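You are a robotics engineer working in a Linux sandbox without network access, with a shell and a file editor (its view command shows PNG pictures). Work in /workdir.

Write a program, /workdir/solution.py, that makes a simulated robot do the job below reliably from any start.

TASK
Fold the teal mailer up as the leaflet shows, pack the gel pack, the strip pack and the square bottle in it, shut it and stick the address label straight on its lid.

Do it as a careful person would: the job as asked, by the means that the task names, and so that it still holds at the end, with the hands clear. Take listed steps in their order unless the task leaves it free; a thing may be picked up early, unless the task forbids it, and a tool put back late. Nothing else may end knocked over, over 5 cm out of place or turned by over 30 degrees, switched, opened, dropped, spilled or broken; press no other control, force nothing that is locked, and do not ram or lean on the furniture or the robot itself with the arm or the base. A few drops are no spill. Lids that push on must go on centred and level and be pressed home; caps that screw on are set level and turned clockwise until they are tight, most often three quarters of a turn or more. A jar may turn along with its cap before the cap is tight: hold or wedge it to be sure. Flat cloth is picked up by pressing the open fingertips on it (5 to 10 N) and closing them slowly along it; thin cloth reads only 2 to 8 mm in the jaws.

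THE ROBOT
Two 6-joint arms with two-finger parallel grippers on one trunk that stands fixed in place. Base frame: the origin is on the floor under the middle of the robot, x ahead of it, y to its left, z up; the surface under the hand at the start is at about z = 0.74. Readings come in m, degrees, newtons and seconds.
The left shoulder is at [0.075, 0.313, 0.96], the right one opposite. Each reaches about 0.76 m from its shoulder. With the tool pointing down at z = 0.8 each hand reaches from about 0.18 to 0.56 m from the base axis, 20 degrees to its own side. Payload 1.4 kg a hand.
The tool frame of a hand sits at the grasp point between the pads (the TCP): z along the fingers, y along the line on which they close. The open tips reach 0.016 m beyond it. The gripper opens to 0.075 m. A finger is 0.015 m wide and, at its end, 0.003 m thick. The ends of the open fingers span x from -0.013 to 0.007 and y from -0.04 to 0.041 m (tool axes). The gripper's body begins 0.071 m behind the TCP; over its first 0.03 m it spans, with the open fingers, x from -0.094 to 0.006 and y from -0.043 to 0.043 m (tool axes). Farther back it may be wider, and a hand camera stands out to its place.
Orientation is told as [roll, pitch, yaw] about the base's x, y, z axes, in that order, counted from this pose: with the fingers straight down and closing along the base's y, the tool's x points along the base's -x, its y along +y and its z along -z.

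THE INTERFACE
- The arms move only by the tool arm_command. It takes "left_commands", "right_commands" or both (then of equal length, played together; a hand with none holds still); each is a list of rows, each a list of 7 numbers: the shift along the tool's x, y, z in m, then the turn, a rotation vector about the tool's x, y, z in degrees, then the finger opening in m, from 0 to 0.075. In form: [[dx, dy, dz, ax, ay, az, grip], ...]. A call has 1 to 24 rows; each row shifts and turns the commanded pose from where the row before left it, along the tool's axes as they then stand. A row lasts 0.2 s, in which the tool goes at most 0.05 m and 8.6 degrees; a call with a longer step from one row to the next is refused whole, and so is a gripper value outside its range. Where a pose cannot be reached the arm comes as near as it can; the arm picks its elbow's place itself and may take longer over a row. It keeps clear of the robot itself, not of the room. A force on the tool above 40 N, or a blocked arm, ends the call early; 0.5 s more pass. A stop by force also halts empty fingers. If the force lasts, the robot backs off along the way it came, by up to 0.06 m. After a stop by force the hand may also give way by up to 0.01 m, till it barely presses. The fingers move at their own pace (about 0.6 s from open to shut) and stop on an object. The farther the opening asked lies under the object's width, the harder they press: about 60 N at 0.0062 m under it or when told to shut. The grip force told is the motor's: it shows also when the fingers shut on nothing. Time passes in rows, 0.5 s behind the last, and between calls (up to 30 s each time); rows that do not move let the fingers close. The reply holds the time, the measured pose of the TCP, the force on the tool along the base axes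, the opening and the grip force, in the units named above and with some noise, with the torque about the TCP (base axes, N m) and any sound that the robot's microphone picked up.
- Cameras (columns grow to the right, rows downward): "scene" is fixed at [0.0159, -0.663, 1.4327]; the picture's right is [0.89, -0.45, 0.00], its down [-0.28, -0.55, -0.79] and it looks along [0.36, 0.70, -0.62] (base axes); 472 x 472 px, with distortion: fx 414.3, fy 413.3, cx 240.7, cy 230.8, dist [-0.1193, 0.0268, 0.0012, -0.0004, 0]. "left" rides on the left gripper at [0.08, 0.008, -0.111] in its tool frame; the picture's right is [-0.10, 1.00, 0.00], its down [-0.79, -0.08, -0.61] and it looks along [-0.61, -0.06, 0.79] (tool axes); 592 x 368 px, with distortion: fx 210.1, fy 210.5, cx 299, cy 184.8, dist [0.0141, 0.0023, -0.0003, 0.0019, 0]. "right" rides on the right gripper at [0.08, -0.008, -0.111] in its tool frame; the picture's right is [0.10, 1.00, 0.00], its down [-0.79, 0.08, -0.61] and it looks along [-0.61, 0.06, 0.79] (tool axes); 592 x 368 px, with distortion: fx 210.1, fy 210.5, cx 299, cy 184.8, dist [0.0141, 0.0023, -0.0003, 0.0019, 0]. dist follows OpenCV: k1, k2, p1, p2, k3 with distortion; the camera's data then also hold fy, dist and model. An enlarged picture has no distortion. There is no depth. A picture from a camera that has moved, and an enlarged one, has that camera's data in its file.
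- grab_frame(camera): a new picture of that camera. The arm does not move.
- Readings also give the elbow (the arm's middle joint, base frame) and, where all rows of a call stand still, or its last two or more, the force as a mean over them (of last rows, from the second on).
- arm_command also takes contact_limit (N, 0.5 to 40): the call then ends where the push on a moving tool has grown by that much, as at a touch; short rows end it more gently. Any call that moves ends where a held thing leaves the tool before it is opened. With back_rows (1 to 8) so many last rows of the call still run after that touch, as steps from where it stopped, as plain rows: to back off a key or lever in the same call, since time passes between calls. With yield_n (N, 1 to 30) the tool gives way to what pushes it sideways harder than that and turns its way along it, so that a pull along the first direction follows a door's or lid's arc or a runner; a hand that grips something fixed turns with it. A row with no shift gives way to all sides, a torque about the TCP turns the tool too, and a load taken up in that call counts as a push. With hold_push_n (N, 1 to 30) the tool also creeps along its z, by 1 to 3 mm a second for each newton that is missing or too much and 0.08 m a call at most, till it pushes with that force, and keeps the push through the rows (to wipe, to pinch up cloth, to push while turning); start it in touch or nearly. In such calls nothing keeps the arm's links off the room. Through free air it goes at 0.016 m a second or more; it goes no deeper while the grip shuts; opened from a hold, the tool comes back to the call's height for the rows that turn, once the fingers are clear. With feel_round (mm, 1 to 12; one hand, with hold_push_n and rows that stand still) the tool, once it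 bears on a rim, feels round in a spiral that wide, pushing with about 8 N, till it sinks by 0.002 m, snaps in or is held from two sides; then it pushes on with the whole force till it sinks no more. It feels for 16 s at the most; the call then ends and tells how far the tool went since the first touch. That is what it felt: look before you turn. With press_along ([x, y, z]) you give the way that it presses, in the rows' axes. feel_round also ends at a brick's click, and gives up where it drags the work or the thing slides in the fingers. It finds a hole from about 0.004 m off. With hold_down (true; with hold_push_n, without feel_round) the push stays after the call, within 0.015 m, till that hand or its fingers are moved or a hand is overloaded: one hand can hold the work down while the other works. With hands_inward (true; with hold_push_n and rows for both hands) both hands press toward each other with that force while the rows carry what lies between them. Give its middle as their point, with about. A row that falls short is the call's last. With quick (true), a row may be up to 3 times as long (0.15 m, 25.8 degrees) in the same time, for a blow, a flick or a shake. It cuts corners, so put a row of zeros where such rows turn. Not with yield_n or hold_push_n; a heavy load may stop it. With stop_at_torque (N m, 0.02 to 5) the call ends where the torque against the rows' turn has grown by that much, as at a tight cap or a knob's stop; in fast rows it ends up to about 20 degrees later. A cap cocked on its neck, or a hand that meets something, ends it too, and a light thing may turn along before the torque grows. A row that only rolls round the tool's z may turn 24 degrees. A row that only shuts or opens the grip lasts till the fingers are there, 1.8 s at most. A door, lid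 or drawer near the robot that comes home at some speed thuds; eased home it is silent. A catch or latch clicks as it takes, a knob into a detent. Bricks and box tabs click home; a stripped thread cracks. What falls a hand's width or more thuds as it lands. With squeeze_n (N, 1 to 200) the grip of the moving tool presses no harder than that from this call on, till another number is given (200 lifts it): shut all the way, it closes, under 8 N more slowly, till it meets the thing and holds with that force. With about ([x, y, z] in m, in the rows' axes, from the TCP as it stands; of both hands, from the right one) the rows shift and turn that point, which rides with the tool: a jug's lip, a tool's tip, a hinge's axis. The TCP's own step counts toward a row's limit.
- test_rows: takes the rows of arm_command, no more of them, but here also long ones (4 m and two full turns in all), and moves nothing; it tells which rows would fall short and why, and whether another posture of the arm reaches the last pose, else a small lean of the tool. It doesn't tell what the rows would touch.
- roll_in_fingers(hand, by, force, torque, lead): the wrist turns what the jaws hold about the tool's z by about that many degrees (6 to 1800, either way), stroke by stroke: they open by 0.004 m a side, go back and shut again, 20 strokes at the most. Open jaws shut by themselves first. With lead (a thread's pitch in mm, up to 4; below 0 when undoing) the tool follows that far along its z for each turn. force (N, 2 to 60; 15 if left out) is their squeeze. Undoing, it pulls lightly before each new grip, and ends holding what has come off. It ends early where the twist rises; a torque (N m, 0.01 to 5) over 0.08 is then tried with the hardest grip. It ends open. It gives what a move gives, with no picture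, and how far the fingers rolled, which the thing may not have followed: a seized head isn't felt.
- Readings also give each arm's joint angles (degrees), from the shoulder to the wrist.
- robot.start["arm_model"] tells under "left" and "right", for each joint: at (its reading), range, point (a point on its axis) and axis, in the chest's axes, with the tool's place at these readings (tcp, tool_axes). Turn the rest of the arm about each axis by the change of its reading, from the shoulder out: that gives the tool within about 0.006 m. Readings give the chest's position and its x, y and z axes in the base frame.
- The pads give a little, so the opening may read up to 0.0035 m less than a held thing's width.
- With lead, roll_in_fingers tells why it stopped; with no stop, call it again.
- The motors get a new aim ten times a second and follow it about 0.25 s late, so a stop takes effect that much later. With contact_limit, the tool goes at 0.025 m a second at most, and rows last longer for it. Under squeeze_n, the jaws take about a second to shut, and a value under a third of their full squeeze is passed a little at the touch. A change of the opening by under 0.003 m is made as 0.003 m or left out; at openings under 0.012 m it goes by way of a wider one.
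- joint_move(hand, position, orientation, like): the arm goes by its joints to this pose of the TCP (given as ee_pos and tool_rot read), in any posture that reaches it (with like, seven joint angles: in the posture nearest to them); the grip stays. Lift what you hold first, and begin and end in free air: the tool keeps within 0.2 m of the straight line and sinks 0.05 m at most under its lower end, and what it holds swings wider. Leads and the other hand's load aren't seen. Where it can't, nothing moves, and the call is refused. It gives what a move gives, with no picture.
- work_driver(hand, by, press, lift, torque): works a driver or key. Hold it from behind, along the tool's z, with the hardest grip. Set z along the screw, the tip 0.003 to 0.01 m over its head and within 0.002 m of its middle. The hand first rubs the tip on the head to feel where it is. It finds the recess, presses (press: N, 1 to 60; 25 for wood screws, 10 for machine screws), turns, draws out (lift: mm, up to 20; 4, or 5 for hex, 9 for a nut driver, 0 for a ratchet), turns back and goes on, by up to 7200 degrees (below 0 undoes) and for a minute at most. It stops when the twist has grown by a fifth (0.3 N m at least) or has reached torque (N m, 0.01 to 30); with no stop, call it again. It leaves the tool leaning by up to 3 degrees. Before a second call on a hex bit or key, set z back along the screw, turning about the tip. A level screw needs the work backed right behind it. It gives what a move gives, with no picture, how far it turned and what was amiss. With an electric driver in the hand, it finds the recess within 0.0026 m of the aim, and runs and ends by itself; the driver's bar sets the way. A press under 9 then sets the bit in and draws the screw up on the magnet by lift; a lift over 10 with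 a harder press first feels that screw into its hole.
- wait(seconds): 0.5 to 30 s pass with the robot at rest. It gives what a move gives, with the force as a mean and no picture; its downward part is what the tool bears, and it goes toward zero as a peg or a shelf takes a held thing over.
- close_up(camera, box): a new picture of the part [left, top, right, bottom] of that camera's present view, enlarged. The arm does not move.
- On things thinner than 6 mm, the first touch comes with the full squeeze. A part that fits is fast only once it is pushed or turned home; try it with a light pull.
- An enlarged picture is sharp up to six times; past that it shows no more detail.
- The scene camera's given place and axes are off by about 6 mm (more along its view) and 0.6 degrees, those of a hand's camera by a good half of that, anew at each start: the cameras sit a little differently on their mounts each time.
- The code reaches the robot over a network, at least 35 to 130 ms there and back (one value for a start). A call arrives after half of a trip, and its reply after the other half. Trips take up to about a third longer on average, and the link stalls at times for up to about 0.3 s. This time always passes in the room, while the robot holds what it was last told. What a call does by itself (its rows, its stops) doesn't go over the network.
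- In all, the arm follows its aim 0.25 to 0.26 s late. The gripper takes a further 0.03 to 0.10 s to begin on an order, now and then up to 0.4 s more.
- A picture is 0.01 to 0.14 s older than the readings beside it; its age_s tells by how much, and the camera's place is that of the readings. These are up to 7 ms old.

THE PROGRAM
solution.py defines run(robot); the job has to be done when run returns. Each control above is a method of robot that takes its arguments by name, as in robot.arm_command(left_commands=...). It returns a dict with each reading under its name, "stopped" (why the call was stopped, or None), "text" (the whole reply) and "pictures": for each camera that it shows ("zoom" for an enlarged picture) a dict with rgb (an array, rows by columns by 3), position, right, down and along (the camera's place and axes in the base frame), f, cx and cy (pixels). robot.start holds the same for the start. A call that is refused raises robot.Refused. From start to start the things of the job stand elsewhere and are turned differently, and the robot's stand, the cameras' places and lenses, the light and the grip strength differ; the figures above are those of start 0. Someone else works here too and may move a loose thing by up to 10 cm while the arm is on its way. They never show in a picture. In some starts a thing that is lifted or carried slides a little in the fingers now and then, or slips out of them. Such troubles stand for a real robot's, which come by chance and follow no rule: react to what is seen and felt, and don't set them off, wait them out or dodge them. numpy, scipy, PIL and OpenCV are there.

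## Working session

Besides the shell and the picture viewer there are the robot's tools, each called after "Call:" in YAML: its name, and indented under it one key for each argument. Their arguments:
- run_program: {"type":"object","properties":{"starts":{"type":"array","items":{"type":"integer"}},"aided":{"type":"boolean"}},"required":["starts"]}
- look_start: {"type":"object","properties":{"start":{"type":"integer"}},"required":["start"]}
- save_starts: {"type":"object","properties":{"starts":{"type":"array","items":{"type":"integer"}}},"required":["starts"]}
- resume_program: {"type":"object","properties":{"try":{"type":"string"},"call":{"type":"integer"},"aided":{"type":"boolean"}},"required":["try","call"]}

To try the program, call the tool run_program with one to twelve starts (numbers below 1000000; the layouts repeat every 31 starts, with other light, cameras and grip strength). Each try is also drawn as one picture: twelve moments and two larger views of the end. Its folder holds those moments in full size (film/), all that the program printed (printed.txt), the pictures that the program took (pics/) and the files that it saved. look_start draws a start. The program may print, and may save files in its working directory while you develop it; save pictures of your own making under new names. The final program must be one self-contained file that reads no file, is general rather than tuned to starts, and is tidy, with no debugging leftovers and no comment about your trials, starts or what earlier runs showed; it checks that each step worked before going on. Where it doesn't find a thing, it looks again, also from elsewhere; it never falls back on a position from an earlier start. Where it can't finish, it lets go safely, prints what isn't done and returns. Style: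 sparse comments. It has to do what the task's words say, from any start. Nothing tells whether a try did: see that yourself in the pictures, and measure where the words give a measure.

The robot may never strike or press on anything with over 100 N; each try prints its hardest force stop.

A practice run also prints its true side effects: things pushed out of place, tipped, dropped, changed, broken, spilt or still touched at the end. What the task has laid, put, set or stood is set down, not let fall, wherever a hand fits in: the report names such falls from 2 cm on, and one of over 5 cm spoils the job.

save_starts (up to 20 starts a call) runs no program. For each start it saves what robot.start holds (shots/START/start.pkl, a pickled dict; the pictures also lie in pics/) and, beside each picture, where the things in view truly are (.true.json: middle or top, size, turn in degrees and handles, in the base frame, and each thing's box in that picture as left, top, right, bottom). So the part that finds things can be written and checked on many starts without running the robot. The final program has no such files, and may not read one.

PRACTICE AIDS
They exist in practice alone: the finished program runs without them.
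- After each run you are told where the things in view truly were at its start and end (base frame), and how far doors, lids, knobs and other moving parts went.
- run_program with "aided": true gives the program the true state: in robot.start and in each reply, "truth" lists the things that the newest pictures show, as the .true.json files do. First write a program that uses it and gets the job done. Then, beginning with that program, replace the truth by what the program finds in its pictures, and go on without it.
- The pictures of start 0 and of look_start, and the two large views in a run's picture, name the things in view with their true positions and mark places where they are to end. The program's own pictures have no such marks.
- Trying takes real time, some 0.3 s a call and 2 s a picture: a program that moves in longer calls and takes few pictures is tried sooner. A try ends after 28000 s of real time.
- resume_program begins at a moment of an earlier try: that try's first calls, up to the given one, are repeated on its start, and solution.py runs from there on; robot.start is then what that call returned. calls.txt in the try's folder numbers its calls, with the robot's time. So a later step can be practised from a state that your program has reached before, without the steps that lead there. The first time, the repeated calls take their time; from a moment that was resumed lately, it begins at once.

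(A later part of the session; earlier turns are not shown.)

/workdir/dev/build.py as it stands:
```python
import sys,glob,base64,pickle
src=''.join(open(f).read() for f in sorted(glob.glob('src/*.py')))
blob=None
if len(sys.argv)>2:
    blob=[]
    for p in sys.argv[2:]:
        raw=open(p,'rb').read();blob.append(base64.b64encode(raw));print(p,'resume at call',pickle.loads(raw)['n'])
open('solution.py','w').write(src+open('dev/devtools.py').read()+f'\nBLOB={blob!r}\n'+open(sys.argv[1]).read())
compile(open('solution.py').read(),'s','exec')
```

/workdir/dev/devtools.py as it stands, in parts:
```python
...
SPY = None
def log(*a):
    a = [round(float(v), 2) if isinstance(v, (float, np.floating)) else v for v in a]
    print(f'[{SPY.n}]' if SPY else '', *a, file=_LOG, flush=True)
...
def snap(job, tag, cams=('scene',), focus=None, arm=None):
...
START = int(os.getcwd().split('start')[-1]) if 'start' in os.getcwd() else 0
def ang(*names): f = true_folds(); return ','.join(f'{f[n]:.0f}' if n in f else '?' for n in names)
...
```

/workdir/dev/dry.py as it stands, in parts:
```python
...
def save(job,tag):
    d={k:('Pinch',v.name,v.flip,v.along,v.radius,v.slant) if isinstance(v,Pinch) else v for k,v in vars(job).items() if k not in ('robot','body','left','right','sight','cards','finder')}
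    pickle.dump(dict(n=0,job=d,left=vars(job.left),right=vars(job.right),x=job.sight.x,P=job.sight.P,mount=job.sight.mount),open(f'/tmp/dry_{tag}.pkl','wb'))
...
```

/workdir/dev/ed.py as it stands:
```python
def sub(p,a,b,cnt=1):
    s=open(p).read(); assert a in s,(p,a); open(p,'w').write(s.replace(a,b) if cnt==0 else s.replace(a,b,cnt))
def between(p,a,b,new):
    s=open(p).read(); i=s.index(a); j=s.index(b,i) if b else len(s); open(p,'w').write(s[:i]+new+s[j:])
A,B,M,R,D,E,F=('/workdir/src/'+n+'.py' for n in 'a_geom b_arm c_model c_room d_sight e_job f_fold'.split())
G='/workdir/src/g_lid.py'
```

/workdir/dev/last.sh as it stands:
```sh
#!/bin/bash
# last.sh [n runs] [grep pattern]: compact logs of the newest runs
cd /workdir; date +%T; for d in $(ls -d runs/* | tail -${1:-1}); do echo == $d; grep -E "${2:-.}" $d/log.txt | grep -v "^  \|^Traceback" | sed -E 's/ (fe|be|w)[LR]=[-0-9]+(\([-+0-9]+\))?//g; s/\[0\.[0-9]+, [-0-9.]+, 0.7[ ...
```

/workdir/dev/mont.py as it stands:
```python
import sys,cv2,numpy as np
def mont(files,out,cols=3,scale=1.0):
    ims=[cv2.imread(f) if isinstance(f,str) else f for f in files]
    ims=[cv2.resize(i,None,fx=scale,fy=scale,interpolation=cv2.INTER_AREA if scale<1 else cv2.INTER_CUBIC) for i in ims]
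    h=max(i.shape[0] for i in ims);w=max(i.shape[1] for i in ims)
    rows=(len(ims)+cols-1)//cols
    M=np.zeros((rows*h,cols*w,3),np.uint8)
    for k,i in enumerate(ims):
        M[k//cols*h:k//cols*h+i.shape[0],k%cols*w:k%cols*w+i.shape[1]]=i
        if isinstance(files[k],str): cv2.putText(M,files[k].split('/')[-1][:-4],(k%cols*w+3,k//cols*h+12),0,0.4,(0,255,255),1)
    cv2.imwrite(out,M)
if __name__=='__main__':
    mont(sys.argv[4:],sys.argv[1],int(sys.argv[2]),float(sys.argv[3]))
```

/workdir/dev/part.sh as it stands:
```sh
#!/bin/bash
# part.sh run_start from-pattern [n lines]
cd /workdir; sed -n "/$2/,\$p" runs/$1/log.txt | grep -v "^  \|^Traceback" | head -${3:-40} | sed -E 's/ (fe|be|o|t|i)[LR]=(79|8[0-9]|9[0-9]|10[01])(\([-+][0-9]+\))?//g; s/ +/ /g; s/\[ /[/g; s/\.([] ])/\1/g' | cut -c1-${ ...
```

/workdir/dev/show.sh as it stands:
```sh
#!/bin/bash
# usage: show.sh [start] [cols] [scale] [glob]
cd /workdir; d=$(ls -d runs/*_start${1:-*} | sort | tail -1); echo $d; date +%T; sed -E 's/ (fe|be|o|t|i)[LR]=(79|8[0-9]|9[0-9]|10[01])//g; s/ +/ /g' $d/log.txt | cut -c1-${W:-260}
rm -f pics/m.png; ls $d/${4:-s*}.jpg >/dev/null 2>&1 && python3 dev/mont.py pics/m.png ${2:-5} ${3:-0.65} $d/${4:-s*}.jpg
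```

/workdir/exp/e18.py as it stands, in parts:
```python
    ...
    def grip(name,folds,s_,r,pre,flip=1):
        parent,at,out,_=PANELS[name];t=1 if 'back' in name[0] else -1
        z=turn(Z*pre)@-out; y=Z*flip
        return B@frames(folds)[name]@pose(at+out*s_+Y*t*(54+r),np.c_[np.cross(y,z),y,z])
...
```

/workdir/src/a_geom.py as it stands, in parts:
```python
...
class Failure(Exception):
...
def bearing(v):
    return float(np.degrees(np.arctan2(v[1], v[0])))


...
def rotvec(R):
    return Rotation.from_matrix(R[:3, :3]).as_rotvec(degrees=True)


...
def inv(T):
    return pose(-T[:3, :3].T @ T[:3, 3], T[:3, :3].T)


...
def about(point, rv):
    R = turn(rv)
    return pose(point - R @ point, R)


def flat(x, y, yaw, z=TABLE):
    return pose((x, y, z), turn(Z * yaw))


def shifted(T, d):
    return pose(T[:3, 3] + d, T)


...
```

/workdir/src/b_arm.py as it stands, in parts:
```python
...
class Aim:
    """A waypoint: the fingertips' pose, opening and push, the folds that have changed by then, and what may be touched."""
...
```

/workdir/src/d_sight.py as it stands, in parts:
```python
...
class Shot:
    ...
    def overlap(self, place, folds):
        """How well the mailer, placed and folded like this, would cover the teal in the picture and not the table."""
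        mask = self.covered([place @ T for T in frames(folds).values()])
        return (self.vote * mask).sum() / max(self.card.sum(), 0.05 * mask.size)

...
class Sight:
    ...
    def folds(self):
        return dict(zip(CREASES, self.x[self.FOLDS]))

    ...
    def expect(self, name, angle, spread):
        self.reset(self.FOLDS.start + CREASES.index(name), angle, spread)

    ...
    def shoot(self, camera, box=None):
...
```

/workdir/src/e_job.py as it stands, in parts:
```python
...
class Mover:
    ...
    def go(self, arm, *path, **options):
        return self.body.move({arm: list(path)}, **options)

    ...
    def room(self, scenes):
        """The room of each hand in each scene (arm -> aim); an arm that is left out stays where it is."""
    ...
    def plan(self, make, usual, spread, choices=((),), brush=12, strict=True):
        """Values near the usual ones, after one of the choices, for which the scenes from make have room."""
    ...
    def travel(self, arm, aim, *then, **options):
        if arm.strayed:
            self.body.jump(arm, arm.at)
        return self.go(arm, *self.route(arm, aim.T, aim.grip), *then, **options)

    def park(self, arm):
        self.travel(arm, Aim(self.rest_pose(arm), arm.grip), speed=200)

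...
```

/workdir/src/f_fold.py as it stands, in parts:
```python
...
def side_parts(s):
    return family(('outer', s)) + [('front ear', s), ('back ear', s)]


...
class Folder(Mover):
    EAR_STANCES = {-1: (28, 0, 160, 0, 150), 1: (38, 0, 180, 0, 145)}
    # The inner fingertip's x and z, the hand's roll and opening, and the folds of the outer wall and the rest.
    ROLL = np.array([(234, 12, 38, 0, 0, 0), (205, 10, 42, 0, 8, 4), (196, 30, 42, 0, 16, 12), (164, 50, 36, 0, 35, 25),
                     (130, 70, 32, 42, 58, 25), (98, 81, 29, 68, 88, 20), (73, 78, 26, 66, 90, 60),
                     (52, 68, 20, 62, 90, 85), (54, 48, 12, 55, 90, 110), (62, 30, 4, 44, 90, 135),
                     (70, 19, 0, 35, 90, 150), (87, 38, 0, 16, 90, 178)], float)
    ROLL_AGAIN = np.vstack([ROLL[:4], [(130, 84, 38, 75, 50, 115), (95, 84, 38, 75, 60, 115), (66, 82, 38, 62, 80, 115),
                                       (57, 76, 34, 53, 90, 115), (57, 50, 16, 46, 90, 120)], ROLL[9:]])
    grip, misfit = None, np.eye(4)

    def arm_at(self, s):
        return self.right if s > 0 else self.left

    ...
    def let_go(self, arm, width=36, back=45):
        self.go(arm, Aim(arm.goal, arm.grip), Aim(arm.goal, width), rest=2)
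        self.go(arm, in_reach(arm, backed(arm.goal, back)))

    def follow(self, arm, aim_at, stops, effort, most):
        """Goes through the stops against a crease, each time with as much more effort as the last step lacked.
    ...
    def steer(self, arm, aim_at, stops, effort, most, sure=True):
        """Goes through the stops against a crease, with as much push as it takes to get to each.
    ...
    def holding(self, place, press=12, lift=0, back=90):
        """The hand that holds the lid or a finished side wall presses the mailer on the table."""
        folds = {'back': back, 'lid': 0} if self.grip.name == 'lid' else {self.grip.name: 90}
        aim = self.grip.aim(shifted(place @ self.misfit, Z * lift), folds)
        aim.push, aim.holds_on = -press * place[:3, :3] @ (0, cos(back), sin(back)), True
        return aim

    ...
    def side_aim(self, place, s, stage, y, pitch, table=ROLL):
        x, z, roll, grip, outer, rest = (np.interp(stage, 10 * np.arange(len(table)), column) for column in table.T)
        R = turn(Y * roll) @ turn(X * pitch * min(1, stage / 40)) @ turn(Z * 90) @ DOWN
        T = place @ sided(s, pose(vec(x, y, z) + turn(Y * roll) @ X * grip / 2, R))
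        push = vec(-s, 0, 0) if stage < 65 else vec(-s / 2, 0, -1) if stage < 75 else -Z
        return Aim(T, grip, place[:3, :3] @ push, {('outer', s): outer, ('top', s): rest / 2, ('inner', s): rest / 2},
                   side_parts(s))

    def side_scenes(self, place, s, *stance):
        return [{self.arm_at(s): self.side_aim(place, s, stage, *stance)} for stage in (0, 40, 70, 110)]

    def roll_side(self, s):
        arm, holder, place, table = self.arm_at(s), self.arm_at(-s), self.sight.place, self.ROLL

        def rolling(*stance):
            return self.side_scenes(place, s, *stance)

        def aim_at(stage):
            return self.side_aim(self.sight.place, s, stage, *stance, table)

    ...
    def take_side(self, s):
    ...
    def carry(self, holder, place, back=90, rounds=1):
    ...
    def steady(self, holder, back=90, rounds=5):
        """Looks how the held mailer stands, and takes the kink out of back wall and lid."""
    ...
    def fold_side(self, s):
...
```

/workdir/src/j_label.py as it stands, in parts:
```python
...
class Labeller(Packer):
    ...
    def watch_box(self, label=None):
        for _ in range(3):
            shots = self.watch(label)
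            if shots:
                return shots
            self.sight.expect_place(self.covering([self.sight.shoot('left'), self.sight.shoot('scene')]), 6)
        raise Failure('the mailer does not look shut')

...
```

```bash
cd /workdir && for s in 63 68 62; do echo == $s; dev/part.sh 097_start$s "SAVED ears1" 14; ls runs/097_start$s/*under* runs/097_start$s/*rolled*; done; rm -f pics/m.png; python3 dev/mont.py pics/m.png 3 0.8 $(for s in 63 68 62; do ls runs/097_start$s/*under* | head -1; done) $(for s in 63 68 62; do ls runs/097_start$s/*rolled* | head -1; done)
```

```text
== 63
[178] SAVED ears1
[178] plan rolling [33 415 135 -82] [21 36 102 12 5 50] 0.0 
[185] look 0.83 [0 0] err [-5 1.2 0 ] 0.6 front=92(-7) feL=-24(-2) back=79(+0) lid=6(+0)
[185] plan rolling [0 30] [48 36 94 8 7 50] 0.11 
[192] look 0.58 [0 0] err [-4.2 0.6 -0 ] -0.1 front=92(-5) feL=-24(-3) back=81(+4) lid=6(-5)
[195] look 0.59 [0 0] err [-4.7 0.5 -0 ] -0.1 front=92(-4) feL=-24(-3) back=82(+4) lid=6(-4)
[198] look 0.63 [0 0] err [-5 0.2 -0 ] 0.0 front=92(-4) feL=-24(-2) back=84(+3) lid=4(-4)
[199] under [0.411, 0.131, 0.742] -82.0 t0 wL=1 iR=2 tR=2 lid=4 back=84 | r at [217.3 -10.2 4 ] goal [211.5 -8.1 9.7] F [-2.2 0.5 0.2] w 0.0
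[202] follow 40 -1.87 0.5 r at [145.9 -1.7 59.4] goal [147.8 0 58.9] F [-0.8 1 -1 ] w 41.4
[203] steer 50 0 [2.9 -1.5 -3.4] 0.33 [-0 0.1 -0.5]
[204] steer 60 0 [1.4 1 -1.8] 0.52 [0 0.6 -1 ]
[205] steer 70 0 [-1.3 1.8 2.3] 0.22 [-0.1 0.3 -0.4]
[208] follow 100 -0.96 0.5 r at [87.9 -2.5 18.1] goal [87.5 0 19 ] F [0.4 0 0.1] w 35.1
[209] rolled [0.411, 0.131, 0.742] -82.0 t0 wL=1 tR=1 lid=4 front=92 iR=1 | r at [87.9 -2.5 18.1] goal [87.5 0 19 ] F [0.4 0 0.1] w 35.1
runs/097_start63/s199_under.jpg
runs/097_start63/s209_rolled.jpg
runs/097_start63/s249_rolled.jpg
runs/097_start63/s288_rolled.jpg
== 68
[206] SAVED ears1
[206] plan rolling [35 463 46 -80] [21 36 152 14 5 50] 0.0 
[213] look 0.46 [0 0] err [1.4 11.2 0 ] -1.4 feL=-27(-2) front=92(-8) back=75(+14) lid=12(-12)
[213] plan rolling [-4 33] [32 36 125 1 5 50] 0.78 0r.casing:address label=1
[220] look 0.53 [0 0] err [1.3 9.6 0 ] -1.5 feL=-27(-3) front=92(-8) back=77(+8) lid=11(-8)
[223] look 0.47 [0 0] err [2 10.2 0 ] -1.6 feL=-27(-3) front=92(-8) back=78(+11) lid=10(-12)
[224] under [0.441, 0.04, 0.743] -80.0 t1 lid=10 oR=-2 back=78 oL=1 | r at [212.8 -17.5 6.2] goal [210 -16.8 9.9] F [-1.3 -0 -0 ] w 0.0
[227] follow 40 -1.38 0.5 r at [145.8 -5.4 58.3] goal [147.8 -3.7 58.9] F [-0.4 0.5 -0.4] w 41.6
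[228] steer 50 0 [2.1 0.8 -0.3] 0.1 [-0 -0 0.1]
[229] steer 60 0 [0.7 -2 -3.3] 0.35 [0 0.3 -0.8]
[230] steer 70 0 [-0.5 2 1.3] 0.43 [-0.1 0.4 -0.4]
[233] follow 100 -2.18 0.5 r at [88.3 -6.3 17 ] goal [87.5 -3.7 19 ] F [0.2 0.3 -0.5] w 34.6
[234] rolled [0.44, 0.04, 0.743] -80.0 t1 oR=-2 lid=10 front=92 back=78 | r at [88.3 -6.3 17 ] goal [87.5 -3.7 19 ] F [0.2 0.3 -0.5] w 34.6
[237] tab narrow o-1.8 t-0.1 i-0.0 x219.94 at [89.1 9.5 19.7] roll -0.5 F [-0 -0.6 1.8] w13.9 tilt 1 0
runs/097_start68/s224_under.jpg
runs/097_start68/s234_rolled.jpg
runs/097_start68/s274_rolled.jpg
runs/097_start68/s313_rolled.jpg
== 62
[258] SAVED ears1
[258] plan rolling [37 387 57 -76] [21 36 84 12 6 50] 0.0 
[265] look 0.69 [0 0] err [0.5 8.4 -0 ] 0.9 feL=-22(-4) front=92(-8) back=86(-1) lid=5(+1)
[265] plan rolling [-1 34] [32 36 80 11 5 50] 0.01 
[272] look 0.64 [0 0] err [0.2 8.3 -0 ] 0.5 feL=-22(-4) front=92(-8) back=88(-0) iR=3(+1) tR=4(+1) oR=6(-1) lid=3(+0)
[273] under [0.379, 0.057, 0.742] -76.0 t0 iR=3 tR=4 lid=3 oR=6 back=88 | r at [211.7 -11.3 5.9] goal [208.8 -10.5 9.8] F [-1.4 1.1 0.6] w 0.0
[276] follow 40 -6.89 1.09 r at [141.4 -2.1 61.6] goal [147.8 -1.2 58.9] F [-1.2 0.5 -0.9] w 41.8
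[277] steer 50 0 [1.4 1.3 -1.2] 1.23 [0 0.6 -0.8]
[284] steer 60 6 [1.3 -1.6 -1.4] 0.77 [-0 -0.2 -3.1]
[285] steer 70 0 [-3.3 1.7 0.5] 2.08 [-0.3 0.7 -1.4]
[288] follow 100 2.45 3.63 r at [83.1 -1.7 20 ] goal [87.5 -1.2 19 ] F [0.8 0.2 -3.7] w 33.0
[289] rolled [0.378, 0.057, 0.741] -77.0 t0 iR=53 lid=4 front=88 | r at [83.1 -1.7 20 ] goal [87.5 -1.2 19 ] F [0.8 0.2 -3.7] w 33.0
[291] ! arm_command stopped in row 7 (right hand): the held thing left the tool; the comma []
[294] tab narrow o89.8 t69.5 i109.0 x90.54 at [91.4 8.9 23.2] roll -0.2 F [-0.8 1.8 -3.1] w14.0 tilt 0 0
runs/097_start62/s273_under.jpg
runs/097_start62/s289_rolled.jpg
runs/097_start62/s367_under.jpg
runs/097_start62/s378_rolled.jpg
```

View /workdir/pics/m.png

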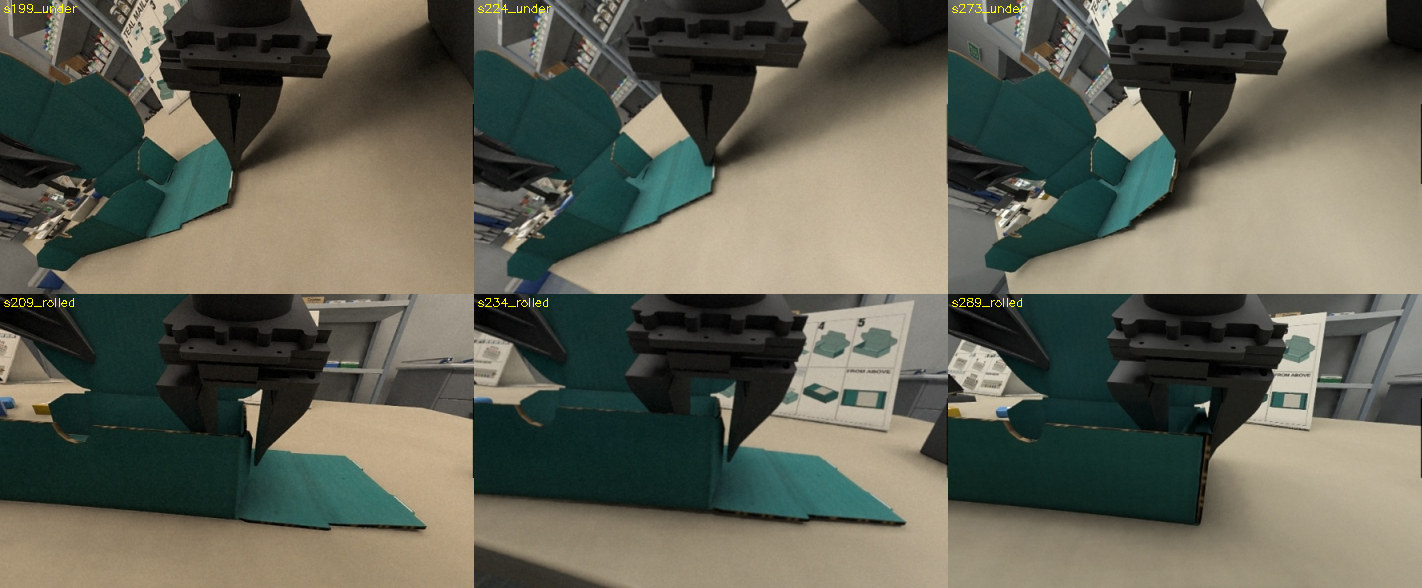

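```bash
cd /workdir && cat > exp/e64.py <<'E'
def experiment(job):
    self = job; s = 1
    arm, holder = self.arm_at(s), self.arm_at(-s)
    def rolling(pitch, *there):
        return [{**scene, holder: self.holding(flat(*there))} for scene in self.side_scenes(flat(*there), s, 0, pitch)[::3]]
    there = (*self.sight.place[:2, 3], bearing(self.sight.place[:, 0]))
    there = self.plan(rolling, (30, *there), (15, 60, 160, 25))[1:]
    if np.linalg.norm(there[:2] - self.sight.place[:2, 3]) > 25:
        self.park(arm)
    self.carry(holder, flat(*there))
    place = self.sight.place
    stance = self.plan(lambda *st: self.side_scenes(place, s, *st), (0, 30), (12, 15))
    aim_at = lambda stage: self.side_aim(self.sight.place, s, stage, *stance)
    self.travel(arm, Aim(shifted(aim_at(0).T, Z * 30), 0), aim_at(0).T)
    log('grip', self.grip.along, self.grip.radius, self.grip.slant)
    for lift, roll in ((55, 0), (75, 0), (40, 6), (40, 12), (25, 12), (10, 12)):
        aim = self.holding(place @ about(X * -98, Y * -roll), 0, lift)
        self.go(holder, aim, rest=2)
        snap(self, f'l{lift}r{roll}', ('right',), arm=holder)
        t = SPY.truth['teal mailer right inner wall']; log('inner', t['centre'], t.get('foot_top_z'), 'room', holder.room(aim.T), rotvec(inv(place) @ holder.goal @ inv(holder.at) @ place))
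        self.go(holder, self.holding(place, 0), self.holding(place))
E
python3 dev/build.py exp/e64.py runs/097_start63/state_ears1.pkl runs/097_start68/state_ears1.pkl
```

```text
runs/097_start63/state_ears1.pkl resume at call 178
runs/097_start68/state_ears1.pkl resume at call 206
```

Call:
resume_program:
  try: "097_start63"
  call: 178
  aided: true

```text
start 63: the program ran to its end; ended at 380 s after 27 calls; force stops 0; side effects: wj mailer lid is still touched; wj mailer left dust is still touched; picture: runs/104_start63/film.png
truly, at the start (base frame, m): teal mailer middle [0.447, 0.064, 0.741], turned -68.0 degrees; gel pack middle [0.645, 0.327, 0.748], turned 159.0 degrees; teal mailer inside top [0.45, 0.065, 0.743], turned -68.0 degrees; strip pack middle [0.534, 0.384, 0.748], turned 103.0 degrees; square bottle middle [0.447, 0.461, 0.755], turned -31.0 degrees; address label middle [0.402, -0.277, 0.815], turned -102.0 degrees; teal mailer front wall middle [0.37, 0.033, 0.741], turned to 0.0 degrees (shut 90.0, open 0.0); teal mailer right front ear middle [0.415, -0.077, 0.741], turned to -0.0 degrees (shut 90.0, open 0.0); teal mailer left front ear middle [0.327, 0.143, 0.741], turned to -0.0 degrees (shut 90.0, open 0.0); teal mailer right outer wall middle [0.494, -0.055, 0.741], turned to -0.0 degrees (shut 90.0, open 0.0); teal mailer right wall top middle [0.506, -0.085, 0.741], turned to 0.0 degrees (shut 90.0, open 0.0); teal mailer left outer wall middle [0.399, 0.182, 0.741], turned to -0.0 degrees (shut 90.0, open 0.0); teal mailer right inner wall middle [0.518, -0.114, 0.741], turned to 0.0 degrees (shut 90.0, open 0.0); label feeder middle [0.438, -0.285, 0.777], turned -102.0 degrees; teal mailer left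 wall top middle [0.387, 0.212, 0.741], turned to 0.0 degrees (shut 90.0, open 0.0); teal mailer back wall middle [0.524, 0.095, 0.741], turned to -0.0 degrees (shut 90.0, open 0.0)
truly, at the end (base frame, m): teal mailer middle [0.372, 0.097, 0.742], turned -69.0 degrees; gel pack middle [0.493, 0.533, 0.748], turned 149.0 degrees; teal mailer inside top [0.376, 0.099, 0.743], turned -69.0 degrees; strip pack middle [0.534, 0.384, 0.748], turned 103.0 degrees; square bottle middle [0.447, 0.461, 0.755], turned -31.0 degrees; address label middle [0.401, -0.28, 0.815], turned -100.0 degrees; teal mailer left lid wing middle [0.396, 0.223, 0.851], turned to -0.1 degrees (shut 90.0, open 0.0); teal mailer right inner wall middle [0.442, -0.081, 0.742], turned to 0.1 degrees (shut 90.0, open 0.0); teal mailer left back ear middle [0.384, 0.229, 0.769], turned to 0.2 degrees (shut 90.0, open 0.0); teal mailer lid middle [0.436, 0.122, 0.851], turned to 6.5 degrees (shut 90.0, open 0.0); teal mailer right wall top middle [0.43, -0.051, 0.742], turned to 0.2 degrees (shut 90.0, open 0.0); teal mailer back wall middle [0.427, 0.119, 0.77], turned to 79.4 degrees (shut 90.0, open 0.0); teal mailer right outer wall middle [0.418, -0.021, 0.742], turned to 0.2 degrees (shut 90.0, open 0.0); teal mailer tuck flap middle [0.441, 0.124, 0.928], turned to 0.0 degrees (shut 90.0, open 0.0); teal mailer left outer wall middle [0.326, 0.216, 0.742], turned to 0.8 degrees (shut 90.0, open 0.0); teal mailer left wall top middle [0.314, 0.246, 0.742], turned to 1.3 degrees (shut 90.0, open 0.0)
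truly, parts that move: teal mailer front wall turns from 90 (shut) to 0 (open) degrees: 0 at the start, 0 to 154.2 on the way, 92.3 at the end; teal mailer right front ear turns from 90 (shut) to 0 (open) degrees: -0 at the start, -51.1 to 141.7 on the way, 79.6 at the end; teal mailer left front ear turns from 90 (shut) to 0 (open) degrees: -0 at the start, -51.1 to -0 on the way, -23.5 at the end; teal mailer right outer wall turns from 90 (shut) to 0 (open) degrees: -0 at the start, -0.2 to 1.3 on the way, 0.2 at the end; teal mailer right wall top turns from 90 (shut) to 0 (open) degrees: 0 at the start, 0 to 0.2 on the way, 0.2 at the end; teal mailer left outer wall turns from 90 (shut) to 0 (open) degrees: -0 at the start, -0 to 2.7 on the way, 0.8 at the end; teal mailer right inner wall turns from 90 (shut) to 0 (open) degrees: 0 at the start, 0 to 0.1 on the way, 0.1 at the end; teal mailer left wall top turns from 90 (shut) to 0 (open) degrees: 0 at the start, 0 to 6.7 on the way, 1.3 at the end
```

```bash
cd /workdir && dev/show.sh 63 3 0.8
```

```text
runs/104_start63
11:29:49
[1] plan rolling [ 24. 384. 105. -68.] [ 19. 36. 111. 6. 2. 50.] 0.62 1r.casing:wR=6 1r.finger:lid=2
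[8] look 0.91 [0. 0.] err [-5.1 1.6 0. ] 0.2 lid=6(+0)(+5) front=92(-7) back=81(-0)(-1) feL=-24(-2)
[8] plan <lambda> [ 4. 30.] [ 20. 36. 103. 11. 4. 50.] 0.04 
[9] grip -73.87 33.06 -67.59
[11] l55r0 [0.38, 0.1, 0.767] -67.0 t16 back=70 oR=1 | l at [-74.9 62.8 135.5] goal [-72. 67.6 147.6] F [2.1 3.2 3.8] w 2.2
[11] inner [0.454, -0.076, 0.767] None room 26.67 [ 3.7 -3. 0.5]
[14] l75r0 [0.382, 0.102, 0.785] -67.0 t16 back=70 oR=1 oL=1 | l at [-74.4 66.2 153.5] goal [-72. 67.6 167.6] F [1.5 2.3 4.3] w 2.2
[14] inner [0.456, -0.075, 0.783] None room 26.67 [ 3.4 -2.8 0.5]
[17] l40r6 [0.371, 0.102, 0.757] -67.0 t14 back=71 oR=1 oL=1 | l at [-87.9 60.3 117.3] goal [-81.9 67.6 134.8] F [3.8 5.7 6.2] w 2.2
[17] inner [0.444, -0.075, 0.769] None room 19.63 [ 4.8 -3.6 0.5]
[20] l40r12 [0.374, 0.102, 0.768] -67.0 t17 back=71 oL=1 tL=1 | l at [-96.8 61. 120.4] goal [-91.8 67.6 135.9] F [5. 8.7 9.1] w 2.2
[20] inner [0.448, -0.072, 0.798] None room 12.69 [ 4.2 -3.7 0.3]
[23] l25r12 [0.369, 0.103, 0.764] -67.0 t10 lid=1 back=80 oL=2 tL=3 | l at [-98.5 60.2 106.1] goal [-91.8 67.6 120.9] F [ 9.2 11. 7.1] w 2.2
[23] inner [0.442, -0.071, 0.795] None room 12.69 [ 4.8 -3.2 0.6]
[26] l10r12 [0.371, 0.1, 0.769] -68.0 t11 lid=4 back=81 oL=3 tL=7 | l at [-96. 64.2 104.6] goal [-91.8 67.6 105.9] F [12. 12.9 4.3] w 2.2
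[26] inner [0.44, -0.075, 0.806] None room 12.69 [ 3.3 -0.8 1.8]
[27] real 120.09 cpu 2.38
```

View /workdir/pics/m.png

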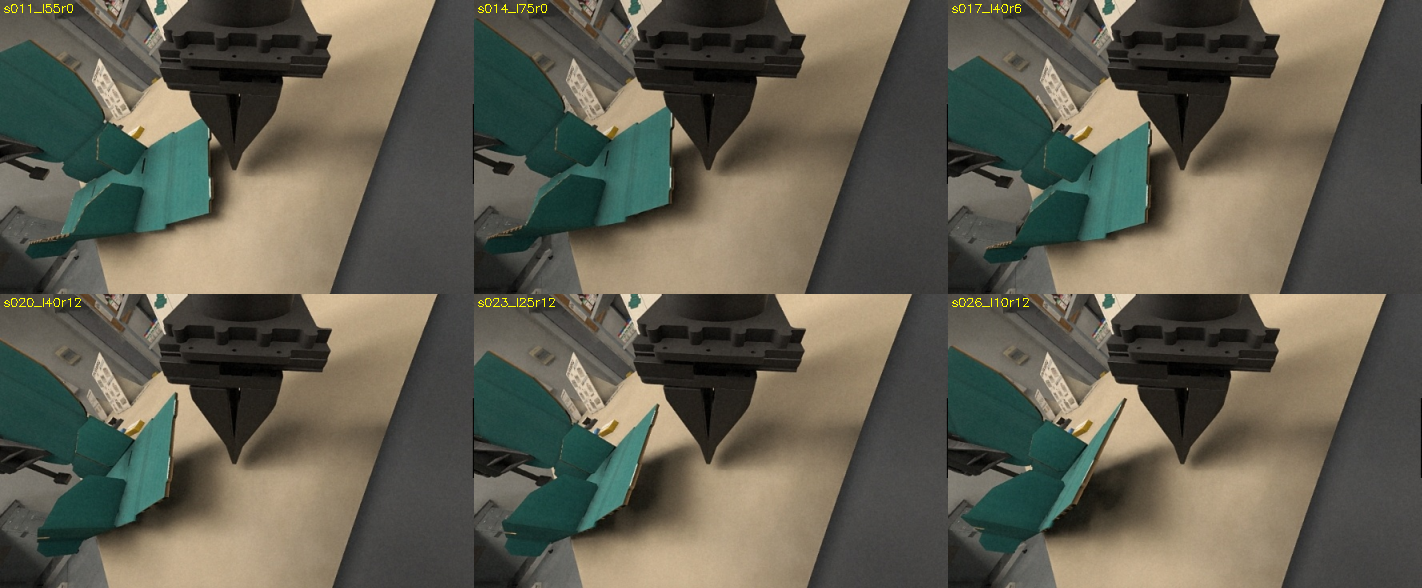

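```bash
cd /workdir && cat > /tmp/ed1.py <<'E'
exec(open('dev/ed.py').read())
sub(F,"[(234, 12, 38, 0, 0, 0), (205, 10, 42, 0, 8, 4), (196, 30, 42, 0, 16, 12), (164, 50, 36, 0, 35, 25),",
      "[(234, 12, 38, 0, 0, 0), (194, 11, 42, 0, 11, 12), (188, 30, 42, 0, 20, 16), (164, 50, 36, 0, 35, 25),")
between(F,"    def roll_side(self, s):","        for _ in range(3):\n            effort = self.steer(",'''    def raise_strip(self, s, stance):
        """One hand lifts the mailer and sets its side strip down on the other's fingers, which raise it."""
        arm, holder = self.arm_at(s), self.arm_at(-s)

        def aim_at(stage):
            return self.side_aim(self.sight.place, s, stage, *stance)

        for lift in (55, 70, 85):
            place = self.sight.place
            self.travel(arm, Aim(shifted(aim_at(0).T, Z * 30), 0), aim_at(0).T)
            self.go(holder, self.holding(place @ about(X * -98 * s, Y * -6 * s * (self.grip.name == 'lid')), 0, lift), rest=1)
            self.go(arm, aim_at(10).T, speed=80)
            snap(self, 'lifted', (arm.name,), arm=arm)
            self.go(holder, self.holding(place, 0), self.holding(place))
            for name, angle in aim_at(10).folds.items():
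                self.sight.expect(name, angle, 4)
            self.steady(holder)
            snap(self, 'under', (arm.name,), arm=arm)
            effort = self.follow(arm, aim_at, (20, 30, 40), 1.5, 8)
            shot = self.sight.shoot(arm.name)
            lying, raised = (shot.overlap(self.sight.place, {**self.sight.folds, **aim_at(stage).folds}) for stage in (0, 40))
            log('strip', lying, raised, ang(('outer', s)))
            if raised > lying:
                return effort
            self.go(arm, aim_at(30).T, Aim(shifted(aim_at(0).T, Z * 40), 0))
            for name in aim_at(0).folds:
                self.sight.expect(name, 0, 2)
            self.steady(holder)
        raise Failure('a side strip does not come up')

    def roll_side(self, s):
        arm, place, table = self.arm_at(s), self.sight.place, self.ROLL

        def rolling(*stance):
            return self.side_scenes(place, s, *stance)

        def aim_at(stage):
            return self.side_aim(self.sight.place, s, stage, *stance, table)

        stance = self.plan(rolling, (0, 30), (12, 15))
        effort = self.raise_strip(s, stance)
''')
E
python3 /tmp/ed1.py && cat > exp/e65.py <<'E'
def experiment(job):
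    self = job; s = 1
    arm, holder = self.arm_at(s), self.arm_at(-s)
    def rolling(pitch, *there):
        return [{**scene, holder: self.holding(flat(*there))} for scene in self.side_scenes(flat(*there), s, 0, pitch)[::3]]
    there = {63: (415, 135, -82), 68: (463, 46, -80)}[START]
    if np.linalg.norm(there[:2] - self.sight.place[:2, 3]) > 25:
        self.park(arm)
    self.carry(holder, flat(*there))
    self.roll_side(s)
    for name in side_parts(s):
        self.sight.expect(name, 90, 1)
    self.sight.expect('front', 88, 2)
    self.take_side(1)
    self.let_go(self.left, 40, 85)
    self.park(self.left)
    save(self, 'right')
    self.fold_side(-1)
E
python3 dev/build.py exp/e65.py runs/097_start63/state_ears1.pkl runs/097_start68/state_ears1.pkl
```

```text
runs/097_start63/state_ears1.pkl resume at call 178
runs/097_start68/state_ears1.pkl resume at call 206
```

Call:
resume_program:
  try: "097_start63"
  call: 178
  aided: true

```text
start 63: the program ran to its end; ended at 542 s after 154 calls; force stops 0; side effects: wj mailer right side is still touched; wj mailer right inner is still touched; picture: runs/105_start63/film.png
truly, at the start (base frame, m): teal mailer middle [0.447, 0.064, 0.741], turned -68.0 degrees; gel pack middle [0.645, 0.327, 0.748], turned 159.0 degrees; teal mailer inside top [0.45, 0.065, 0.743], turned -68.0 degrees; strip pack middle [0.534, 0.384, 0.748], turned 103.0 degrees; square bottle middle [0.447, 0.461, 0.755], turned -31.0 degrees; address label middle [0.402, -0.277, 0.815], turned -102.0 degrees; teal mailer front wall middle [0.37, 0.033, 0.741], turned to 0.0 degrees (shut 90.0, open 0.0); teal mailer right front ear middle [0.415, -0.077, 0.741], turned to -0.0 degrees (shut 90.0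, open 0.0); teal mailer left front ear middle [0.327, 0.143, 0.741], turned to -0.0 degrees (shut 90.0, open 0.0); teal mailer right outer wall middle [0.494, -0.055, 0.741], turned to -0.0 degrees (shut 90.0, open 0.0); teal mailer right wall top middle [0.506, -0.085, 0.741], turned to 0.0 degrees (shut 90.0, open 0.0); teal mailer left outer wall middle [0.399, 0.182, 0.741], turned to -0.0 degrees (shut 90.0, open 0.0); teal mailer right inner wall middle [0.518, -0.114, 0.741], turned to 0.0 degrees (shut 90.0, open 0.0); label feeder middle [0.438, -0.285, 0.777], turned -102.0 degrees; teal mailer left wall top middle [0.387, 0.212, 0.741], turned to 0.0 degrees (shut 90.0, open 0.0); teal mailer back wall middle [0.524, 0.095, 0.741], turned to -0.0 degrees (shut 90.0, open 0.0)
truly, at the end (base frame, m): teal mailer middle [0.392, 0.0, 0.741], turned -106.0 degrees; gel pack middle [0.493, 0.533, 0.748], turned 149.0 degrees; strip pack middle [0.534, 0.384, 0.748], turned 103.0 degrees; square bottle middle [0.447, 0.461, 0.755], turned -31.0 degrees; address label middle [0.401, -0.28, 0.815], turned -100.0 degrees; teal mailer right wall top middle [0.366, -0.091, 0.799], turned to 93.5 degrees (shut 90.0, open 0.0); teal mailer right outer wall middle [0.365, -0.094, 0.771], turned to 89.9 degrees (shut 90.0, open 0.0); teal mailer right inner wall middle [0.367, -0.088, 0.771], turned to 87.0 degrees (shut 90.0, open 0.0); teal mailer right front ear middle [0.337, -0.083, 0.769], turned to 89.5 degrees (shut 90.0, open 0.0); teal mailer left wall top middle [0.419, 0.092, 0.8], turned to 88.2 degrees (shut 90.0, open 0.0); teal mailer left inner wall middle [0.418, 0.088, 0.771], turned to 91.1 degrees (shut 90.0, open 0.0); teal mailer left outer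 wall middle [0.42, 0.095, 0.771], turned to 89.5 degrees (shut 90.0, open 0.0); teal mailer left front ear middle [0.389, 0.1, 0.769], turned to 89.5 degrees (shut 90.0, open 0.0); teal mailer left back ear middle [0.448, 0.083, 0.769], turned to 89.5 degrees (shut 90.0, open 0.0); teal mailer left lid wing middle [0.477, 0.088, 0.853], turned to -1.3 degrees (shut 90.0, open 0.0); teal mailer right lid wing middle [0.416, -0.119, 0.853], turned to 0.1 degrees (shut 90.0, open 0.0)
truly, parts that move: teal mailer front wall turns from 90 (shut) to 0 (open) degrees: 0 at the start, 0 to 92.5 on the way, 90 at the end; teal mailer right front ear turns from 90 (shut) to 0 (open) degrees: -0 at the start, -0 to 90.1 on the way, 89.5 at the end; teal mailer left front ear turns from 90 (shut) to 0 (open) degrees: -0 at the start, -23.5 to 133.6 on the way, 89.5 at the end; teal mailer right outer wall turns from 90 (shut) to 0 (open) degrees: -0 at the start, -0 to 90.5 on the way, 89.9 at the end; teal mailer right wall top turns from 90 (shut) to 0 (open) degrees: 0 at the start, 0 to 98.1 on the way, 93.5 at the end; teal mailer left outer wall turns from 90 (shut) to 0 (open) degrees: -0 at the start, -0 to 90.4 on the way, 89.5 at the end; teal mailer right inner wall turns from 90 (shut) to 0 (open) degrees: 0 at the start, 0 to 109.5 on the way, 87 at the end; teal mailer left wall top turns from 90 (shut) to 0 (open) degrees: 0 at the start, 0 to 99.5 on the way, 88.2 at the end
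```

Call:
resume_program:
  try: "097_start68"
  call: 206
  aided: true

```text
start 68: the program ran to its end; ended at 435 s after 53 calls; force stops 0; side effects: wj mailer lid is still touched; wj mailer left dust is still touched; picture: runs/106_start68/film.png
truly, at the start (base frame, m): teal mailer middle [0.43, -0.058, 0.741], turned -93.0 degrees; gel pack middle [0.517, 0.254, 0.748], turned 119.0 degrees; teal mailer inside top [0.434, -0.059, 0.743], turned -93.0 degrees; strip pack middle [0.413, 0.264, 0.748], turned 61.0 degrees; square bottle middle [0.606, 0.359, 0.755], turned 9.0 degrees; address label middle [0.504, -0.37, 0.815], turned -95.0 degrees; teal mailer right inner wall middle [0.421, -0.25, 0.741], turned to 0.0 degrees (shut 90.0, open 0.0); label feeder middle [0.54, -0.374, 0.777], turned -95.0 degrees; teal mailer right wall top middle [0.422, -0.218, 0.741], turned to 0.0 degrees (shut 90.0, open 0.0); teal mailer right front ear middle [0.343, -0.173, 0.741], turned to -0.0 degrees (shut 90.0, open 0.0); teal mailer right outer wall middle [0.424, -0.186, 0.741], turned to -0.0 degrees (shut 90.0, open 0.0); manifold lid middle [0.443, 0.724, 0.765], turned -90.0 degrees; teal mailer right back ear middle [0.506, -0.181, 0.741], turned to 0.0 degrees (shut 90.0, open 0.0)
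truly, at the end (base frame, m): teal mailer middle [0.442, 0.05, 0.742], turned -79.0 degrees; gel pack middle [0.523, 0.446, 0.748], turned 120.0 degrees; teal mailer inside top [0.446, 0.051, 0.743], turned -79.0 degrees; strip pack middle [0.419, 0.496, 0.748], turned 60.0 degrees; square bottle middle [0.428, 0.373, 0.755], turned -1.0 degrees; address label middle [0.504, -0.37, 0.815], turned -95.0 degrees; teal mailer left lid wing middle [0.488, 0.17, 0.852], turned to 0.3 degrees (shut 90.0, open 0.0); teal mailer right wall top middle [0.468, -0.082, 0.791], turned to 25.3 degrees (shut 90.0, open 0.0); teal mailer right inner wall middle [0.465, -0.064, 0.815], turned to 54.9 degrees (shut 90.0, open 0.0); teal mailer left back ear middle [0.477, 0.178, 0.769], turned to 0.0 degrees (shut 90.0, open 0.0); teal mailer right outer wall middle [0.465, -0.064, 0.764], turned to 51.9 degrees (shut 90.0, open 0.0); teal mailer right front ear middle [0.429, -0.053, 0.771], turned to 82.0 degrees (shut 90.0, open 0.0); teal mailer lid middle [0.509, 0.063, 0.851], turned to 5.9 degrees (shut 90.0, open 0.0); teal mailer right back ear middle [0.496, -0.038, 0.773], turned to 85.0 degrees (shut 90.0, open 0.0); teal mailer back wall middle [0.5, 0.062, 0.77], turned to 80.1 degrees (shut 90.0, open 0.0); teal mailer right lid wing middle [0.53, -0.043, 0.852], turned to 0.6 degrees (shut 90.0, open 0.0)
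truly, parts that move: teal mailer right inner wall turns from 90 (shut) to 0 (open) degrees: 0 at the start, 0 to 104.8 on the way, 54.9 at the end; teal mailer right wall top turns from 90 (shut) to 0 (open) degrees: 0 at the start, 0 to 64.6 on the way, 25.3 at the end; teal mailer right front ear turns from 90 (shut) to 0 (open) degrees: -0 at the start, -50.4 to 138 on the way, 82 at the end; teal mailer right outer wall turns from 90 (shut) to 0 (open) degrees: -0 at the start, -0 to 93 on the way, 51.9 at the end; teal mailer right back ear turns from 90 (shut) to 0 (open) degrees: 0 at the start, 0 to 147.8 on the way, 85 at the end; teal mailer left inner wall turns from 90 (shut) to 0 (open) degrees: 0 at the start, 0 to 0 on the way, -0 at the end; teal mailer left wall top turns from 90 (shut) to 0 (open) degrees: 0 at the start, -0.1 to 0 on the way, 0 at the end; teal mailer left front ear turns from 90 (shut) to 0 (open) degrees: -0 at the start, -50.4 to -0 on the way, -27.3 at the end
EXC
```

```bash
cd /workdir && W=200 dev/last.sh 2 "lifted|under|strip|rolled|Fail|Error|pressed|follow 40"; rm -f pics/m.png; python3 dev/mont.py pics/m.png 4 0.6 $(for d in $(ls -d runs/* | tail -2); do ls $d/s*lifted.jpg $d/s*under.jpg | sort; done)
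```

```text
11:57:40
== runs/105_start63
[12] lifted t16 oR=1 back=70 | r at [195.9 -0.3 8.9] goal [194 0 11] F [-1.2 0.2 -0 ] w 0.0
[23] under t0 iR=5 tR=6 lid=3 oR=8 back=86 oL=1 | r at [204.6 -7.3 8.3] goal [201.8 -6.9 10.7] F [-1.5 0.2 -0.2] w 0.0
[26] follow 40 -7.25 1.58 r at [142.1 0.2 63.4] goal [147.8 -0 58.9] F [-2.1 0.8 -1.2] w 42.3
[27] strip 0.64 0.95 66
[36] rolled t0 iR=51 oR=90 tR=98 lid=3 front=86 back=86 | r at [81.4 0.1 19 ] goal [87.5 -0 19 ] F [1.1 -0 -2 ] w 34.9
[61] tab pressed o89.5 t91.9 i87.4 x90.91 at [93 -5 72.6] roll 0.0 F [0.9 -0.9 4.7] w0.0 tilt 0 2
[113] lifted t1 tR=93 oR=90 iR=87 iL=1 tL=1 oL=2 front=90 | l at [-196.6 -4.8 6.9] goal [-194 -2.8 11 ] F [1.1 0.2 0.4] w 0.0
[118] under t0 tR=93 iL=6 oR=90 iR=87 tL=7 oL=12 front=90 | l at [-196.1 0.8 6.1] goal [-193.8 3.1 10.7] F [1 0.1 0.5] w 0.0
[121] follow 40 -4.15 1.49 l at [-145 -1.4 62.2] goal [-147.8 -2.8 58.9] F [2.3 0.7 -2.1] w 42.3
[122] strip 0.71 0.96 66
[134] rolled t0 iL=52 tR=93 oL=90 oR=90 iR=87 tL=99 | l at [-82.5 -3.1 18.3] goal [-87.5 -2.8 19 ] F [-1.5 -0.7 -1.1] w 34.2
[154] tab pressed o89.5 t88.2 i91.1 x90.92 at [95.6 -2.5 78.2] roll 0.7 F [-0.1 -0.9 3.5] w0.0 tilt 0 4
== runs/106_start68
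[12] lifted t10 oR=1 back=72 oL=1 | r at [200 -2.5 7.2] goal [194 -2.6 11 ] F [-2.4 0.4 -0.5] w 0.0
[17] under t0 iR=3 tR=3 lid=15 oR=4 back=73 oL=1 | r at [203.8 -21.3 6.3] goal [198.1 -20.7 10.8] F [-2 0.3 0.3] w 0.0
[20] follow 40 -7.12 1.57 r at [142.4 -3.1 63.6] goal [147.8 -2.6 58.9] F [-2.5 1.1 -2.1] w 42.2
[21] strip 0.61 0.93 52
[31] rolled t0 iR=98 oR=89 tR=46 lid=15 front=86 | r at [72.7 2.5 29.4] goal [87.5 -2.6 19 ] F [1.9 1.4 -6.7] w 34.7
[41] rolled t0 iR=105 tR=5 oR=93 lid=8 front=85 | r at [65.2 -0.2 49.5] goal [87.5 -2.6 19 ] F [1.1 8.4 -17.3] w 41.1
[51] rolled t0 tR=12 iR=101 oR=93 lid=2 front=84 | r at [69.1 3.5 49.9] goal [87.5 -2.6 19 ] F [0.4 7.9 -16.8] w 37.3
<run_path>.Failure: a side wall does not click home
```

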